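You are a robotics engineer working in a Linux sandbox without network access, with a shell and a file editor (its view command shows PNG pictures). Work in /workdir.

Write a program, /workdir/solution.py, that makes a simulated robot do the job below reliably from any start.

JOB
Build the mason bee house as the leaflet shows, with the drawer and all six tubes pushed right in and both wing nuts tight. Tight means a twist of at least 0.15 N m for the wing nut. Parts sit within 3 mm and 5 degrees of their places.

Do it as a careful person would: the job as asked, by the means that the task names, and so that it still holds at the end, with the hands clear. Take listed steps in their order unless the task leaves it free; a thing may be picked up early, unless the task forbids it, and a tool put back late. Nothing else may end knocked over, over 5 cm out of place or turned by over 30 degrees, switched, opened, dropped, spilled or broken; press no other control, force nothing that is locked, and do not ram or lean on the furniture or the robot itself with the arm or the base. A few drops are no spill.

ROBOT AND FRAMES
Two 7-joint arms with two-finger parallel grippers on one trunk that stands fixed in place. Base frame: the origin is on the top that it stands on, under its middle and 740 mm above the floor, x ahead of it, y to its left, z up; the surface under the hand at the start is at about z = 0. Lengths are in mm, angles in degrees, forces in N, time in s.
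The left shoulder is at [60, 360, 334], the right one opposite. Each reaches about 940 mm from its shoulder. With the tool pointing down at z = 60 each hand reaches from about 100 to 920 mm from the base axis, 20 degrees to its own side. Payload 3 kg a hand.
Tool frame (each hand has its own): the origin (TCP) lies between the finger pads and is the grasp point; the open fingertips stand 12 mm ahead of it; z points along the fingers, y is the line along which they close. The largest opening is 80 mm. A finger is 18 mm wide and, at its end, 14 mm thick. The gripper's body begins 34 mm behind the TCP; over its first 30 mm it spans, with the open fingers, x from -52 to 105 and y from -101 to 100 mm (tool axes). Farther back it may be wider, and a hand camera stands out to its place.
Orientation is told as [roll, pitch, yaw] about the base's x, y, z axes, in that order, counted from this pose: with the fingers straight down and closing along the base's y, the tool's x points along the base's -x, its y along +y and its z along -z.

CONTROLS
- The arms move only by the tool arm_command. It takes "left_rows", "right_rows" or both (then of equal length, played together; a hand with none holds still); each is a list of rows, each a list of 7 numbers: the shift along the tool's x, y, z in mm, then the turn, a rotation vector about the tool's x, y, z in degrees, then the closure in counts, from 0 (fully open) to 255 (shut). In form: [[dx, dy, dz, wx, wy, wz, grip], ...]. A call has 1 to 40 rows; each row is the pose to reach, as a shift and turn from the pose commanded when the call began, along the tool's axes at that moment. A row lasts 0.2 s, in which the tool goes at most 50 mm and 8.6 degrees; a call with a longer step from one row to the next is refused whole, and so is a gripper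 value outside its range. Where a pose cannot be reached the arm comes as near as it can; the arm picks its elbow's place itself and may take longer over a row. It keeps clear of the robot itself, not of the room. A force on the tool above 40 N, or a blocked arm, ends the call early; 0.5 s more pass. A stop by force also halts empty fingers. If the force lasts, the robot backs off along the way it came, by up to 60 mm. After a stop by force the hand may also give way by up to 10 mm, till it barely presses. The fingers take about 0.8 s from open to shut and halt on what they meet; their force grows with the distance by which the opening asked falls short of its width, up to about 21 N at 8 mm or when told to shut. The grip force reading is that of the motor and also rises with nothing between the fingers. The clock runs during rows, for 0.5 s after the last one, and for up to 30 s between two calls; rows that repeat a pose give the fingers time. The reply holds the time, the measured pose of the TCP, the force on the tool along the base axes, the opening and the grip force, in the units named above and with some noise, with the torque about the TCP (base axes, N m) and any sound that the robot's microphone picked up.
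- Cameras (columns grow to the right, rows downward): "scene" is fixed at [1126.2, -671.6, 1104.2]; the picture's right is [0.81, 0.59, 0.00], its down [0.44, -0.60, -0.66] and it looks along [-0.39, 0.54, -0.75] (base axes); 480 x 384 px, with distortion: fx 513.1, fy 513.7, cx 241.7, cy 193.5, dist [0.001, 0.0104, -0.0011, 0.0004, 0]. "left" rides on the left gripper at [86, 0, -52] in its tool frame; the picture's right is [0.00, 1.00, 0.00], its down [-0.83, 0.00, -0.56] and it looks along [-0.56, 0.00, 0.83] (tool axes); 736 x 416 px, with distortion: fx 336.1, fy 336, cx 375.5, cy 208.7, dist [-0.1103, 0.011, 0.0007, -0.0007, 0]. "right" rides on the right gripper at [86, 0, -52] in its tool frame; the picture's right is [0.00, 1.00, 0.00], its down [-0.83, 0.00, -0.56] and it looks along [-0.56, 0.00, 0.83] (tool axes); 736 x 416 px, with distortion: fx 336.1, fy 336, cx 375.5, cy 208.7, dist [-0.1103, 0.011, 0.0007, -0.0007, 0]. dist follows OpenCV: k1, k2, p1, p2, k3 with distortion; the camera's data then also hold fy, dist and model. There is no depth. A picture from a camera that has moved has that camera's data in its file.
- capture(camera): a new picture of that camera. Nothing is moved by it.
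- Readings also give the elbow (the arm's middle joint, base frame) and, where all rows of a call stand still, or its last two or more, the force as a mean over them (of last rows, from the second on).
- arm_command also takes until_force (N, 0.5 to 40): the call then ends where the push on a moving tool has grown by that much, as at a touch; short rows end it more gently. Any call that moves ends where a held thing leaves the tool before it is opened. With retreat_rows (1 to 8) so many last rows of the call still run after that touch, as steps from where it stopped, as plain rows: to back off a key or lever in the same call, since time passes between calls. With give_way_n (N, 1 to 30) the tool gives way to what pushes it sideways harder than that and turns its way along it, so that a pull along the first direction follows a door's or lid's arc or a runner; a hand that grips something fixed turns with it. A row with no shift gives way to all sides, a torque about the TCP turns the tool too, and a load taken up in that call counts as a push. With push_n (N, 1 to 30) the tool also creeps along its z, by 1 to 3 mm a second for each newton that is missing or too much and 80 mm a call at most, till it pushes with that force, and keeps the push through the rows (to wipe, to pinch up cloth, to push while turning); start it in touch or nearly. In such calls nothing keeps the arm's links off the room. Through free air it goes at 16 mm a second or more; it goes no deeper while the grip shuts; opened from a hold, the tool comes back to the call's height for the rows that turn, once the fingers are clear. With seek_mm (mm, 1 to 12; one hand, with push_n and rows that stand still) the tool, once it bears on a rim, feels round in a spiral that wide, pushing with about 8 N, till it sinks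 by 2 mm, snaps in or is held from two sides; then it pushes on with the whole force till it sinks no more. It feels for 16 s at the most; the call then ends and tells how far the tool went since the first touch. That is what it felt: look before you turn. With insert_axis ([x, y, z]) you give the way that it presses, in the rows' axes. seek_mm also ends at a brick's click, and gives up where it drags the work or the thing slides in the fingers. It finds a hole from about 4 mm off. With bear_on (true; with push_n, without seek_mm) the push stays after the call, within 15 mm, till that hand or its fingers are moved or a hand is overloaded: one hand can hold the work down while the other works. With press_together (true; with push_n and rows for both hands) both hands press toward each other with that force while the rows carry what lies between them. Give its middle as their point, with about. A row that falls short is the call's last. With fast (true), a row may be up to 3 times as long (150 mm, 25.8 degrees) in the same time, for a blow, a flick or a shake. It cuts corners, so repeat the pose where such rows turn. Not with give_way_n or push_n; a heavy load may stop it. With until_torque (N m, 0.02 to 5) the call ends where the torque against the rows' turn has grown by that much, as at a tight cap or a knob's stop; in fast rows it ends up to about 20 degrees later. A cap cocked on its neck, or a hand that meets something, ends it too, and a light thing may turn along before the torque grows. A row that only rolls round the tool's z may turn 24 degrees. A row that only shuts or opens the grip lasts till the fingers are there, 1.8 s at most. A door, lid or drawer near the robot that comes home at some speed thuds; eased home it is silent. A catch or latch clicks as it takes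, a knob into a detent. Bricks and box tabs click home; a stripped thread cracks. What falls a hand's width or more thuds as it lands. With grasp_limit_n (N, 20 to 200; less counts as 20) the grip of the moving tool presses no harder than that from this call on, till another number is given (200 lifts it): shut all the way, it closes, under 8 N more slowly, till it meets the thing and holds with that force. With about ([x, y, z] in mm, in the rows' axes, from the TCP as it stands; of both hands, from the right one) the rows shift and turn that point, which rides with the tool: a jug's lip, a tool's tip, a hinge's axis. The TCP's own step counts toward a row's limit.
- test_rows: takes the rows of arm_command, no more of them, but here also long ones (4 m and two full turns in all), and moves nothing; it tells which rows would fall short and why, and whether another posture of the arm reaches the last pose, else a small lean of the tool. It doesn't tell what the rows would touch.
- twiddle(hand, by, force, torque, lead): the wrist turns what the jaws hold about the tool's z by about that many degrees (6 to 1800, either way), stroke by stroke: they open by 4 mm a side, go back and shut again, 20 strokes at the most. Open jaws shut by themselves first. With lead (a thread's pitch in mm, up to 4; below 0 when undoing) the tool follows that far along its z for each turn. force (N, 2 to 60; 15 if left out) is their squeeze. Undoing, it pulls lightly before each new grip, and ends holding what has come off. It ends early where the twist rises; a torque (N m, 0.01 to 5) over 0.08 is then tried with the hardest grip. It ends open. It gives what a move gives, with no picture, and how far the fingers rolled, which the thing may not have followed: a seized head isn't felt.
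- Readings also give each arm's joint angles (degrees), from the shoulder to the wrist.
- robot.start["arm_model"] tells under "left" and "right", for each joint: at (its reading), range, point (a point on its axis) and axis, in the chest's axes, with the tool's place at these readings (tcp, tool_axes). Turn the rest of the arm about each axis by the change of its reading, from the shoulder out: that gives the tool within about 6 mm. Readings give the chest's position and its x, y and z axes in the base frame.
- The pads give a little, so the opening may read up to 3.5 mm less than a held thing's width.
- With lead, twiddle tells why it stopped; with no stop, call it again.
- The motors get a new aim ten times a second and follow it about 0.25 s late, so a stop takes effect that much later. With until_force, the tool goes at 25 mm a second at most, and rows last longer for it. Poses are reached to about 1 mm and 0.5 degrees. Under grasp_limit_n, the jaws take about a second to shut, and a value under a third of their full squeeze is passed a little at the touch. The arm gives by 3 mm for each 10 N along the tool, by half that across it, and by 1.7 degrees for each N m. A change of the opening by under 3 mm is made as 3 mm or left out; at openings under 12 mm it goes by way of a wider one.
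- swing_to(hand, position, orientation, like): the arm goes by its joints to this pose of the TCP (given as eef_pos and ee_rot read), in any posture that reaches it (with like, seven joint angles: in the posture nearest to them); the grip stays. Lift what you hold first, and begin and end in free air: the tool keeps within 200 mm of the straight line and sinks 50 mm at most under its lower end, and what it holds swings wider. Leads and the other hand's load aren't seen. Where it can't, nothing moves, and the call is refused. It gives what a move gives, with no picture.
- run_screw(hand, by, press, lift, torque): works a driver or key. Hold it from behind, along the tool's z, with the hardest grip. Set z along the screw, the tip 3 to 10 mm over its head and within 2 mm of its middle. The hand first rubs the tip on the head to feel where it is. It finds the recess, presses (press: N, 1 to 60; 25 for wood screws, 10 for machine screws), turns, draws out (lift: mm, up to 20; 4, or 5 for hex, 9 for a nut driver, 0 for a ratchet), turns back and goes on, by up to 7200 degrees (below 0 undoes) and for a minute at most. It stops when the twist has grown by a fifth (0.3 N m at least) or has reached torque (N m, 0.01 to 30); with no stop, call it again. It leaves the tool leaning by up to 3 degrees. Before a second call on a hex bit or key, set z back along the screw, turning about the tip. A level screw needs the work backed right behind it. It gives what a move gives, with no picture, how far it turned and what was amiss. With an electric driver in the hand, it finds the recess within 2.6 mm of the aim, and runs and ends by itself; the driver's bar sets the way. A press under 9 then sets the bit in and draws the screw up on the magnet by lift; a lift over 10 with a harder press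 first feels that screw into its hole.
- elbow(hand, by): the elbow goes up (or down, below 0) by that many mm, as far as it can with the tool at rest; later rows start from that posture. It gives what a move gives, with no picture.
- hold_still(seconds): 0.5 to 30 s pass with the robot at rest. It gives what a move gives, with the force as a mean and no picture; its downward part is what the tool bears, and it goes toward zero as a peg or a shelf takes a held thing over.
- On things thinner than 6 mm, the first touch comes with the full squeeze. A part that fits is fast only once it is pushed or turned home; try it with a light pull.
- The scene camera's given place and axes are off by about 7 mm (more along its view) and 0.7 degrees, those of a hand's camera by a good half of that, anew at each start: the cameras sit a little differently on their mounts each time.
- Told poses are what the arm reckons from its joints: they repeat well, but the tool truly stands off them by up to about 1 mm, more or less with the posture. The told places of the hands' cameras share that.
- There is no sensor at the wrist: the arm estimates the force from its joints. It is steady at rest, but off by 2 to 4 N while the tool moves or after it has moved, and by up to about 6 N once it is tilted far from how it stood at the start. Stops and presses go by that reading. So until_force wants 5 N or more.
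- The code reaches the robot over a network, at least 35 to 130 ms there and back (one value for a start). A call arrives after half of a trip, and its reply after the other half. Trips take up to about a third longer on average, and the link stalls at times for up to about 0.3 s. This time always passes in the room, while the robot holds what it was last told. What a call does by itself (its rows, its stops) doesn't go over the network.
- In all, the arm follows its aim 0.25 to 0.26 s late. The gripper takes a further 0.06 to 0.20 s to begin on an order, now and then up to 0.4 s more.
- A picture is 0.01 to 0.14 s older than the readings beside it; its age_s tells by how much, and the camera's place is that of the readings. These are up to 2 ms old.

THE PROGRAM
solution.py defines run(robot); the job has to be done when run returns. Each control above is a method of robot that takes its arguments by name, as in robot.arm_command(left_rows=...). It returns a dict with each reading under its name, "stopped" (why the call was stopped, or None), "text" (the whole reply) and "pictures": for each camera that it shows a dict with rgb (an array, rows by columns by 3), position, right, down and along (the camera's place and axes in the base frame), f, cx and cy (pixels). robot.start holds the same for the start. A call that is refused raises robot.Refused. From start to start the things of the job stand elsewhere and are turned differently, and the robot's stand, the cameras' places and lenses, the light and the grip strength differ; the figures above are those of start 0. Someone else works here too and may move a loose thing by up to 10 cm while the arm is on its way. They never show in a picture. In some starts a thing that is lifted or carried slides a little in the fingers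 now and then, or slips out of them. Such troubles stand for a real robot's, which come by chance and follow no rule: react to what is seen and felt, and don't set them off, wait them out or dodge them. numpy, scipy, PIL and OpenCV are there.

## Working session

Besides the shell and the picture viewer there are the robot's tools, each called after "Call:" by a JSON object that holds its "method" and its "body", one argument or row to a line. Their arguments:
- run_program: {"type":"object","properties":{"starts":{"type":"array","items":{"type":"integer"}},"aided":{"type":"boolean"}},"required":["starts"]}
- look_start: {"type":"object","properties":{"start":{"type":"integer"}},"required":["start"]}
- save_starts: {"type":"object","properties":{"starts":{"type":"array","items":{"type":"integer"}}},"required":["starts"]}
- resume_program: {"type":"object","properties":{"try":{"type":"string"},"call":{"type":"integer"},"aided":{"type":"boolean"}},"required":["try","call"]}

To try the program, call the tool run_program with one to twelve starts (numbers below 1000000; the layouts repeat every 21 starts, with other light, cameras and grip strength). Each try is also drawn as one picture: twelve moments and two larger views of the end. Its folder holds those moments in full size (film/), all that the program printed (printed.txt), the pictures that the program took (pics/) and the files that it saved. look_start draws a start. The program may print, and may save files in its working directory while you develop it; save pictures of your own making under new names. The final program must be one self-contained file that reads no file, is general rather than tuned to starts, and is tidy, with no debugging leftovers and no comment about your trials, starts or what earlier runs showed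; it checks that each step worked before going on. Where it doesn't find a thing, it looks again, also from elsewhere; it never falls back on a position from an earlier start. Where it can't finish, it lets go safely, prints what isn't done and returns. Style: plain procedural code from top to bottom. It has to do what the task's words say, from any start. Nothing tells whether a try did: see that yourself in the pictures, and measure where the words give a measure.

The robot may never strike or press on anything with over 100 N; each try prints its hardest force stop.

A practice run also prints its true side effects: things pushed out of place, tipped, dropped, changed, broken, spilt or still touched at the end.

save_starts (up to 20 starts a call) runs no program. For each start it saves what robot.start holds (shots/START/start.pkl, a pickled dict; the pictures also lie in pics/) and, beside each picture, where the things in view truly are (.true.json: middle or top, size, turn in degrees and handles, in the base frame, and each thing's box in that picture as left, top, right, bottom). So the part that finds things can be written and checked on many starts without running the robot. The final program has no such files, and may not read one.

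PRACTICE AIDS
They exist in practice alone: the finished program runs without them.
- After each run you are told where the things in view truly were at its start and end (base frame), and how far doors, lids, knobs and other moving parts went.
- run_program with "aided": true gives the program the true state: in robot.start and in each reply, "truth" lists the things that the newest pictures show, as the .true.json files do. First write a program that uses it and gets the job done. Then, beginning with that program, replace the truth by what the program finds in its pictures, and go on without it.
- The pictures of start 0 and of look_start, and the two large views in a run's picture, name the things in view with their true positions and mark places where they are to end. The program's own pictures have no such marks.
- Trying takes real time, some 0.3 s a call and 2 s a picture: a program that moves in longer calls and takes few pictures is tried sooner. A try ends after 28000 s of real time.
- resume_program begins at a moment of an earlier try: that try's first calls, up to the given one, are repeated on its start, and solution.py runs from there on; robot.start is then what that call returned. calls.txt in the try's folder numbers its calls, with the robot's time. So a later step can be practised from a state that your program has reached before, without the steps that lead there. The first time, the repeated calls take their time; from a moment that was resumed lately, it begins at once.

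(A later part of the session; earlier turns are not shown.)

```bash
cd /workdir; ls; wc -l src/*.py; cat src/a_base.py
```

```text
dev
pics
runs
shots
solution.py
src
start0
  226 src/a_base.py
  295 src/b_arm.py
  203 src/c_eye.py
  274 src/d_find.py
  317 src/e_plan.py
  175 src/f_look.py
  239 src/g_hand.py
  171 src/h_nuts.py
   59 src/z_run.py
 1959 total
"""Builds the mason bee house: drawer, nest block, six tubes, bird guard, roof and two wing nuts.

Things are found in the hand cameras' pictures by fitting edge models of them. Lengths are in mm,
angles in degrees, and poses are 4 x 4 matrices in the base frame unless said otherwise.
"""
import cv2
import numpy as np
from scipy.spatial.transform import Rotation

HANDS = ("left", "right")
TUBES = tuple(f"tube {i}" for i in range(1, 7))
NUTS = ("nut 1", "nut 2")
PARTS = ("drawer", "block", *TUBES, "guard", "roof", *NUTS)
BOARDS = ("tube board", "roof board")

ROBOT = {}      # the robot, its arm models and its newest readings
GRIP = {}       # hand -> closure last asked for
MOUNT = {}      # hand -> correction of its camera's pose on the gripper
WHITE = {}      # hand -> the tint in which its camera shows the table
PLACE = {}      # thing -> its pose, as last seen
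HELD = {}       # hand -> (thing, its pose in the tool frame)
TAKEN = {}      # hand -> its pose when it took its load, and the opening it came with
FITTED = {}     # part that is built in -> its pose in the shell's frame
HOLDING = set()     # the hands that hold the house still


# ---------------------------------------------------------------- poses

def shift(x, y, z):
    pose = np.eye(4)
    pose[:3, 3] = x, y, z
    return pose


def turn(x, y, z):
    """The turn by a rotation vector."""
    pose = np.eye(4)
    pose[:3, :3] = cv2.Rodrigues(np.radians(np.array([x, y, z], float)))[0]
    return pose


def flat(x, y, z, yaw):
    return shift(x, y, z) @ turn(0, 0, yaw)


def inverse(pose):
    back = np.eye(4)
    back[:3, :3] = pose[:3, :3].T
    back[:3, 3] = -pose[:3, 3] @ pose[:3, :3]
    return back


def apply(pose, points):
    return np.asarray(points, float) @ pose[:3, :3].T + pose[:3, 3]


def turn_of(pose):
    return np.degrees(cv2.Rodrigues(np.ascontiguousarray(pose[:3, :3]))[0].ravel())


def yaw_of(pose):
    return np.degrees(np.arctan2(pose[1, 0], pose[0, 0]))


def lean_of(pose):
    return np.degrees(np.arccos(np.clip(pose[2, 2], -1, 1)))


def wrap(angle):
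    return (angle + 180) % 360 - 180


def apart(a, b):
    """Distance and angle between two poses."""
    step = inverse(a) @ b
    return np.linalg.norm(step[:3, 3]), np.linalg.norm(turn_of(step))


def between(a, b, share):
    step = inverse(a) @ b
    return a @ shift(*step[:3, 3] * share) @ turn(*turn_of(step) * share)


def raised(pose, by):
    return shift(0, 0, by) @ pose


DOWN = turn(0, 180, 0)


def aimed(heading, lean):
    """The tool's turn with its camera on the heading's side and the fingers leaning that way from straight down."""
    return turn(0, 0, heading + 180) @ turn(0, lean, 0) @ DOWN


# ---------------------------------------------------------------- the things' shapes
# Each stands on z = 0 with its front toward -y. A box is (x0, x1, y0, y1, z0, z1), a ring is
# (middle, axis, radius), a rod is (middle, axis, radius, half length, radii of bores), and a plate is (outline, half thickness).

def mirrored(boxes):
    return boxes + [(-b[1], -b[0], *b[2:]) for b in boxes]


def in_boxes(points, boxes):
    return ((points[:, None] > boxes[:, :, 0]) & (points[:, None] < boxes[:, :, 1])).all(2).any(1)


def box_edges(boxes, step):
    """Points on the edges of a body made of boxes, and the edges' directions."""
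    points, ways = [np.zeros((0, 3))], [np.zeros((0, 3))]
    for box in boxes:
        for axis in range(3):
            u, v = (axis + 1) % 3, (axis + 2) % 3
            length = box[axis, 1] - box[axis, 0] - 2
            count = int(length // step)
            for corner in np.ndindex(2, 2):
                edge = np.zeros((count, 3))
                edge[:, axis] = box[axis, 0] + 1 + (np.arange(count) + 0.5) * length / max(count, 1)
                edge[:, u], edge[:, v] = box[u, corner[0]], box[v, corner[1]]
                solid = sum(in_boxes(edge + a * np.eye(3)[u] + b * np.eye(3)[v], boxes).astype(int)
                            for a in (-0.2, 0.2) for b in (-0.2, 0.2))
                points.append(edge[solid % 2 == 1])
                ways.append(np.tile(np.eye(3)[axis], (len(points[-1]), 1)))
    return np.vstack(points), np.vstack(ways)


def ring_edges(middle, axis, radius, count=16):
    angle = np.arange(count) * 2 * np.pi / count
    u, v = np.eye(3)[(axis + 1) % 3], np.eye(3)[(axis + 2) % 3]
    out = np.outer(np.cos(angle), u) + np.outer(np.sin(angle), v)
    return np.array(middle) + radius * out, np.cross(np.eye(3)[axis], out)


def line_edges(corners, step):
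    corners = np.array(corners, float)
    points, ways = [], []
    for a, b in zip(corners, corners[1:]):
        length = np.linalg.norm(b - a)
        count = max(1, int(length // step))
        points.append(a + np.outer((np.arange(count) + 0.5) / count, b - a))
        ways.append(np.tile((b - a) / length, (count, 1)))
    return np.vstack(points), np.vstack(ways)


def skin(boxes, step):
    """Points all over the faces of boxes."""
    points = []
    for box in np.array(boxes, float).reshape(-1, 3, 2):
        grid = np.meshgrid(*[np.linspace(a, b, int(np.ceil((b - a) / step)) + 1) for a, b in box])
        grid = np.stack(grid, -1).reshape(-1, 3)
        points.append(grid[((grid == box[:, 0]) | (grid == box[:, 1])).any(1)])
    return np.vstack(points)


def shape(boxes=(), rings=(), rods=(), lines=(), plates=(), bulk=(), step=4):
    """Boxes, rings, rods, lines and plates give a thing's edges; boxes and bulk are what takes up room."""
    boxes = np.array(boxes, float).reshape(-1, 3, 2)
    solid = np.vstack([boxes, np.array(bulk, float).reshape(-1, 3, 2)])
    edges = [box_edges(boxes, step)] + [ring_edges(*r) for r in rings] + [line_edges(c, step) for c in lines]
    low, high = solid[:, :, 0].min(0), solid[:, :, 1].max(0)
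    return {"boxes": boxes, "solid": solid, "rods": rods, "plates": [(*line_edges(c, step), half) for c, half in plates],
            "low": low, "high": high, "middle": (low + high) / 2,
            "points": np.vstack([e[0] for e in edges]), "ways": np.vstack([e[1] for e in edges]),
            "skin": skin(solid, 15)}


HOLES = [(x, -50, z) for z in (18, 48) for x in (-34, 0, 34)]
WING = [(6.5, 0, 2.4), (12, 0, 3.8), (16, 0, 11), (16.7, 0, 13.4), (15.4, 0, 16), (12.8, 0, 17), (10.3, 0, 15.6),
        (6.2, 0, 9.5)]
PAD = [((9, 49.15, -5), (9, 49.15, 8)), ((9, 42.5, 9.25), (9, 48, 9.25)),
       ((6, 47.4, -6.5), (-5, 47.4, -6.5)), ((-6.75, 42, -6.5), (-6.75, 46.5, -6.5))]
SHAPES = {
    "pads": shape(lines=[np.multiply(line, (1, side, 1)) for line in PAD for side in (-1, 1)],
                  bulk=[(-9, 9, -49, 49, -7, 9)], step=0.6),
    "shell": shape(
        boxes=[(-75, 75, 70.5, 82.5, 0, 135), (-61.2, 61.2, -82.5, 70.5, 0, 11.5), (-61.2, 61.2, -82.5, 70.5, 40, 47.5),
               (-61.2, 61.2, -38, -32.2, 47.5, 52.5)]
        + mirrored([(67.2, 75, -82.5, 70.5, 0, 135), (61.2, 67.2, -82.5, 70.5, 0, 47.5),
                    (61.2, 67.2, -82.5, -75.5, 47.5, 135), (61.2, 67.2, -68, 70.5, 47.5, 135)]),
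        bulk=mirrored([(65, 71, -9, -3, 135, 156)])),
    "drawer": shape(
        boxes=[(-59.7, 59.7, -30, -23, 0, 25.6), (-59.7, 59.7, 43.2, 48.4, 0, 23.8), (-54.6, 54.6, -23, 43.2, 0, 4),
               (-7, 7, -48.5, -30, 6.5, 19.5)] + mirrored([(54.6, 59.7, -23, 43.2, 0, 23.8)]), step=3),
    "block": shape(boxes=[(-59.8, 59.8, -50, 50, 0, 66), (-8.9, 8.9, -34.3, 34.3, 66, 83.2)],
                   rings=[(hole, 1, 6.85) for hole in HOLES], step=3),
    "tube": shape(rods=[((0, 0, 0), 1, 6.5, 60, ())], bulk=[(-6.5, 6.5, -60, 60, -6.5, 6.5)]),
    "guard": shape(boxes=[(-66, 66, -3, 3, 0, 9), (-66, 66, -3, 3, 78, 87)] + mirrored([(57, 66, -3, 3, 9, 78)]), step=3),
    "roof": shape(boxes=[(-90, 90, -95, 95, 0, 10), (-10, 10, -95, 95, 10, 25.5)],
                  rings=[((x, 0, 10), 2, 4) for x in (-68, 68)]),
    "nut": shape(rods=[((0, 0, 4.6), 2, 6.8, 4.6, (3.2,))],
                 plates=[(WING, 1.7), ([(-x, y, z) for x, y, z in WING[::-1]], 1.7)],
                 bulk=[(-7, 7, -7, 7, 0, 9.2), (-16.7, 16.7, -2, 2, 3, 17)], step=1.2),
    "stud": shape(rods=[((0, 0, 5), 2, 3, 5, ())], bulk=[(-3, 3, -3, 3, 0, 10)], step=1),
    "stand": shape(bulk=mirrored([(33, 57, -11, 11, 0, 18)])),
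    "rack": shape(bulk=[(-96, 96, y - 4, y + 4, 8, 22) for y in (-128, -48)]),
    "tube board": shape(boxes=[(-105, 105, -155, 155, 0, 7.5)], step=6),
    "roof board": shape(boxes=[(-120, 120, -160, 160, 0, 7.5)], step=6),
    "leaflet": shape(lines=[[(-200, 0, z), (200, 0, z)] for z in (0, 99, 190)]
                     + [[(68, 0, 14), (132, 0, 14), (132, 0, 85), (68, 0, 85), (68, 0, 14)]],
                     bulk=[(-212, 212, 0, 60, 0, 302)], step=6),
}


def kind_of(name):
    return name.rstrip("0123456789 ")


def shape_of(name):
    return SHAPES[kind_of(name)]


def middle_of(name):
    return apply(PLACE[name], shape_of(name)["middle"])


def finger_boxes(gap):
    """The two fingers in the tool frame, as steps from the tips to the gripper's body."""
    steps = [(9, 0, 13.5, -6, 12), (10, 0, 19, -13, -6), (10, 5, 24, -20, -13), (11, 6, 28, -34, -20)]
    boxes = [(-w, w, gap / 2 + a, gap / 2 + b, z0, z1) for w, a, b, z0, z1 in steps]
    return np.array(boxes + [(b[0], b[1], -b[3], -b[2], b[4], b[5]) for b in boxes], float).reshape(-1, 3, 2)


HAND_SKIN = np.vstack([
    skin([(-19, 19, -102, 102, -108, -34), (-55, -19, -18, 18, -84, -44), (-25, 25, -98, 98, -152, -112)], 11),
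    apply(shift(92, 0, -65) @ turn(0, -34, 0), skin([(-14, 14, -15, 15, -13, 13)], 10)),
    line_edges([(25, 0, -88), (80, 0, -68)], 8)[0]])
```

```bash
cd /workdir; cat src/b_arm.py
```

```text
# ---------------------------------------------------------------- reach and clearance

def tool_of(hand):
    now = ROBOT["now"]
    pose = shift(*now[hand + "_eef_pos"])
    pose[:3, :3] = Rotation.from_euler("xyz", now[hand + "_ee_rot"], degrees=True).as_matrix()
    return pose @ DOWN


def joints_of(hand):
    return np.array(ROBOT["now"][hand + "_joint angles"])


def gap_of(hand):
    return ROBOT["now"][hand + "_finger_gap"]


def read_arm(start, hand):
    model = start["arm_model"][hand]
    chest = shift(*start["chest position"])
    chest[:3, :3] = np.array(start["chest axes"]).T
    tool = shift(*model["tcp"])
    tool[:3, :3] = Rotation.from_matrix(np.array(model["tool_axes"]).T).as_matrix()
    axes = np.array(model["axis"]) @ chest[:3, :3].T
    return {"at": np.array(model["at"]), "range": np.array(model["range"]), "tool": chest @ tool,
            "points": apply(chest, model["point"]), "axes": axes / np.linalg.norm(axes, axis=1)[:, None]}


def forward(hand, joints):
    """The tool's pose, and a point and the axis of each joint."""
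    arm = ROBOT[hand]
    spin, move = np.eye(3), np.zeros(3)
    points, axes = np.zeros((7, 3)), np.zeros((7, 3))
    for i, angle in enumerate(np.radians(joints - arm["at"])):
        points[i], axes[i] = spin @ arm["points"][i] + move, spin @ arm["axes"][i]
        spin = spin @ cv2.Rodrigues(arm["axes"][i] * angle)[0]
        move = points[i] - spin @ arm["points"][i]
    pose = shift(*move)
    pose[:3, :3] = spin
    return pose @ arm["tool"], points, axes


def first_guess(hand, pose):
    """The start's posture, with the shoulder and the last joint turned toward the pose."""
    arm = ROBOT[hand]
    joints = arm["at"].copy()
    have, want = arm["tool"][:3, 3] - arm["points"][0], apply(pose, (0, 0, -200)) - arm["points"][0]
    joints[0] += arm["axes"][0][2] * wrap(np.degrees(np.arctan2(want[1], want[0]) - np.arctan2(have[1], have[0])))
    tool, _, axes = forward(hand, joints)
    step = inverse(tool) @ pose
    twist = np.degrees(np.arctan2(step[1, 0] - step[0, 1], step[0, 0] + step[1, 1]))
    joints[6] += twist * np.sign(axes[6] @ tool[:3, 2])
    return joints


def solve(hand, pose, seed=None, spare=5):
    """Joint angles that reach the pose and keep off their limits, or None. With a seed, those next to it."""
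    limits = ROBOT[hand]["range"] + [spare, -spare]
    limits[3] = 30 + 2 * spare, limits[3, 1] + 0.7 * spare
    joints = first_guess(hand, pose) if seed is None else seed.copy()
    for round_ in range(40):
        if seed is None:
            joints[6] = limits[6].mean() + wrap(joints[6] - limits[6].mean())
        tool, points, axes = forward(hand, joints)
        error = np.r_[(pose[:3, 3] - tool[:3, 3]) / 300, np.radians(turn_of(pose @ inverse(tool)))]
        size = np.linalg.norm(error)
        if size < 0.001 and (seed is not None or round_ > 5):
            return joints if ((joints >= limits[:, 0]) & (joints <= limits[:, 1])).all() else None
        if round_ > 16 and size > 0.04:
            break
        slope = np.vstack([np.cross(axes, tool[:3, 3] - points).T / 300, axes.T])
        undo = slope.T @ np.linalg.inv(slope @ slope.T + 0.001 * np.eye(6))
        step = undo @ error * min(1, 0.5 / max(size, 1e-9))
        if seed is None and round_ < 8:
            wish = np.radians(np.clip(joints, limits[:, 0] + 20, limits[:, 1] - 20) - joints)
            wish[2] -= np.radians(joints[2])
            step += 0.7 * (wish - undo @ (slope @ wish))
        joints = joints + np.degrees(step) * min(1, 0.6 / max(np.abs(step).max(), 1e-9))
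    return None


def arm_balls(hand, joints):
    """Balls that cover the wrist and the forearm, and their radii."""
    tool, points, _ = forward(hand, joints)
    head = apply(tool, [(0, 0, -140), (0, 0, -190), (0, 0, -235)])
    link = [(head[2] + points[4]) / 2] + [points[4] + (points[3] - points[4]) * s for s in np.linspace(0, 1, 7)]
    return np.vstack([head, link]), np.array([50, 52, 55, 62] + [78] * 7, float)


def body_balls(hand, joints):
    """Balls that cover a whole arm with its hand, and their radii."""
    tool, points, _ = forward(hand, joints)
    balls, radii = arm_balls(hand, joints)
    palm = apply(tool, [(0, -70, -70), (0, 0, -70), (0, 70, -70), (90, 0, -65), (0, 0, -10)])
    upper = [points[0] + (points[2] - points[0]) * s for s in (0, 0.5, 1)]
    post = [points[0] - (0, 0, down) for down in (100, 200, 300)]
    return np.vstack([balls, palm, upper, post]), np.r_[radii, 55, 58, 55, 28, 45, 105, 85, 85, 80, 75, 85]


def distances(points, skip=()):
    """How far each point is from the nearest thing that stands about, up to 120 mm."""
    nearest = np.full(len(points), 120.0)
    for name, pose in PLACE.items():
        if name in skip:
            continue
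        model = shape_of(name)
        local = apply(inverse(pose), points)
        close = (np.maximum(model["low"] - local, local - model["high"]).max(1) < nearest).nonzero()[0]
        if len(close):
            out = np.maximum(model["solid"][:, :, 0] - local[close, None], local[close, None] - model["solid"][:, :, 1])
            nearest[close] = np.minimum(nearest[close], np.linalg.norm(np.maximum(out, 0), axis=2).min(1))
    return nearest


def hand_room(pose, gap, touch=()):
    """The room round the gripper. The fingers need a third as much, and none from the things named in touch."""
    body, fingers = apply(pose, HAND_SKIN), apply(pose, skin(finger_boxes(gap), 10))
    return min(distances(body).min(), body[:, 2].min(), 3 * distances(fingers, touch).min(), 3 * fingers[:, 2].min())


def arm_room(hand, joints, other_joints):
    """The room between this arm and the things, the table and the other arm."""
    balls, radii = arm_balls(hand, joints)
    mine, my_radii = body_balls(hand, joints)
    others, their_radii = body_balls(other(hand), other_joints)
    spans = np.linalg.norm(mine[:, None] - others, axis=2) - my_radii[:, None] - their_radii
    return min((np.minimum(distances(balls), balls[:, 2]) - radii).min(), spans.min())


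def load_room(name, pose, touch=()):
    return distances(apply(pose, shape_of(name)["skin"]), (name, *touch)).min()


def other(hand):
    return HANDS[1 - HANDS.index(hand)]


def busy(hand):
    return hand in HELD or hand in HOLDING


def passable(hand, poses, gap, touch=(), spare=5, room=3, other_joints=None):
    """Whether the arm can pass through some poses, with so many degrees to spare in its joints."""
    if other_joints is None:
        other_joints = joints_of(other(hand)) if busy(other(hand)) else ROBOT[other(hand)]["parked"]
    if any(hand_room(pose, gap, touch) < room for pose in poses[::-1]):
        return False
    joints = None
    for pose in poses:
        joints = solve(hand, pose, joints, spare)
        if joints is None or arm_room(hand, joints, other_joints) < spare:
            return False
    return True


# ---------------------------------------------------------------- moving

def order(control, **arguments):
    """Calls a control, keeps its readings, and tells whether it ran to its end. A refusal gives None."""
    try:
        ROBOT["now"] = getattr(ROBOT["robot"], control)(**arguments)
    except ROBOT["robot"].Refused:
        return None
    return not ROBOT["now"]["stopped"]


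def play(hand, poses, **options):
    base = tool_of(hand)
    count = 40 if max(apart(base, pose)[1] for pose in poses) < 150 else 18
    for first in range(0, len(poses), count):
        steps = [inverse(base) @ pose for pose in poses[first:first + count]]
        rows = [[*map(float, np.r_[step[:3, 3], turn_of(step)]), GRIP[hand]] for step in steps]
        if not order("arm_command", **{hand + "_rows": rows}, **options):
            return False
        base = base @ steps[-1]
    return True


def eased(count):
    """Shares of a way that begin and end at half speed."""
    steps = np.minimum(np.minimum(np.arange(count) + 1, count - np.arange(count)), 2)
    return np.cumsum(steps) / steps.sum()


def glide(hand, goal, step=30, **options):
    """Goes straight to a pose, by so many mm a row at most."""
    start = tool_of(hand)
    length, angle = apart(start, goal)
    rows = max(length / step, angle / 7)
    return play(hand, [between(start, goal, s) for s in eased(int(np.ceil(rows)) + (rows > 0.5))], **options)


def settle(hand, goal, step=10):
    """Goes to a pose in free air and takes out what is left of the arm's lag."""
    for _ in range(3):
        length, angle = apart(tool_of(hand), goal)
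        if length < 0.2 and angle < 0.15:
            break
        if not glide(hand, goal, step):
            return False
        order("hold_still", seconds=0.5)
    return True


def open_to(hand, gap):
    GRIP[hand] = int(round(255 * (1 - gap / 80)))
    order("arm_command", **{hand + "_rows": [[0, 0, 0, 0, 0, 0, GRIP[hand]]]})


def way_room(hand, joints):
    """The least room that the hand, the arm and what is carried have in a posture."""
    tool = forward(hand, joints)[0]
    room = min(hand_room(tool, gap_of(hand)), arm_room(hand, joints, joints_of(other(hand))) + 15)
    if hand in HELD:
        name, grasp = HELD[hand]
        points = apply(tool @ grasp, shape_of(name)["skin"])
        room = min(room, distances(points).min(), points[:, 2].min())
    return room


def follow(hand, start, goal, joints):
    """The joint angles along a straight way, or None if the arm can't follow it."""
    length, angle = apart(start, goal)
    stops = []
    for share in np.linspace(0, 1, int(max(length / 25, angle / 10)) + 2):
        joints = solve(hand, between(start, goal, share), joints, spare=1)
        if joints is None:
            return None
        stops.append(joints)
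    return stops


def swing(hand, pose, joints):
    angles = Rotation.from_matrix((pose @ inverse(DOWN))[:3, :3]).as_euler("xyz", degrees=True)
    done = order("swing_to", hand=hand, position=pose[:3, 3].tolist(), orientation=angles.tolist(), like=joints.tolist())
    if done is not None:
        return done
    start = joints_of(hand)
    count = int(np.abs(joints - start).sum() / 6) + 3
    return play(hand, [forward(hand, start + (joints - start) * s)[0] for s in eased(count)]) and glide(hand, pose)


def rise(hand, pose, joints, height, need):
    """The pose and the joint angles that the hand gets to by going straight up, to a height at the most."""
    while pose[2, 3] < height - 5:
        above = raised(pose, min(25, height - pose[2, 3]))
        higher = solve(hand, above, joints, spare=1)
        if higher is None or way_room(hand, higher) < need:
            break
        pose, joints = above, higher
    return pose, joints


def swings_clear(hand, a, b):
    """Whether the arm has room between two postures. Next to them a little less will do."""
    stops = np.linspace(a, b, int(np.abs(b - a).max() / 4) + 3)
    ramp = np.arange(len(stops)) * 0.7 - 5
    needs = np.minimum(np.minimum(way_room(hand, a) + ramp, way_room(hand, b) + ramp[::-1]), 25).clip(8)
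    return all(way_room(hand, joints) >= need for joints, need in zip(stops, needs))


def travel(hand, goal):
    """Takes the hand to a pose by a clear way: straight if it can, else up, across and down. An idle hand makes way."""
    if goal is not PARKED[hand] and not busy(other(hand)):
        park(other(hand))
    joints = solve(hand, goal, spare=2)
    if joints is None or arm_room(hand, joints, joints_of(other(hand))) < -4:
        return False
    start, now = tool_of(hand), joints_of(hand)
    need = min(20, way_room(hand, now) - 2, way_room(hand, joints) - 2)
    stops = follow(hand, start, goal, now)
    if (stops and (len(stops) < 5 or np.abs(stops[-1] - joints).max() < 12)
            and all(way_room(hand, stop) >= need for stop in stops)):
        return glide(hand, goal)
    ends = [(*rise(hand, start, now, height, need), *rise(hand, goal, joints, height, need))
            for height in (0, 130, 180, 230, 280, 340, 400)]
    for arch in (0, 12, 25, 40):
        for first, a, last, b in ends:
            vias = [via + arch * np.array([0, -1, 0, -0.5, 0, 1.5, 0]) for via in (a, b) if arch]
            legs = sorted(zip([a] + vias, vias + [b]), key=lambda leg: np.abs(leg[0] - leg[1]).max())
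            if (min(way_room(hand, a), way_room(hand, b)) >= (10 if arch else 25)
                    and all(swings_clear(hand, *leg) for leg in legs)):
                return ((first is start or glide(hand, first))
                        and all(swing(hand, forward(hand, via)[0], via) for via in vias)
                        and swing(hand, last, b) and (last is goal or glide(hand, goal)))
    return False


PARKED = {"left": shift(400, 450, 420) @ DOWN, "right": shift(400, -450, 420) @ DOWN}


def park(hand):
    return apart(tool_of(hand), PARKED[hand])[0] < 10 or travel(hand, PARKED[hand])
```

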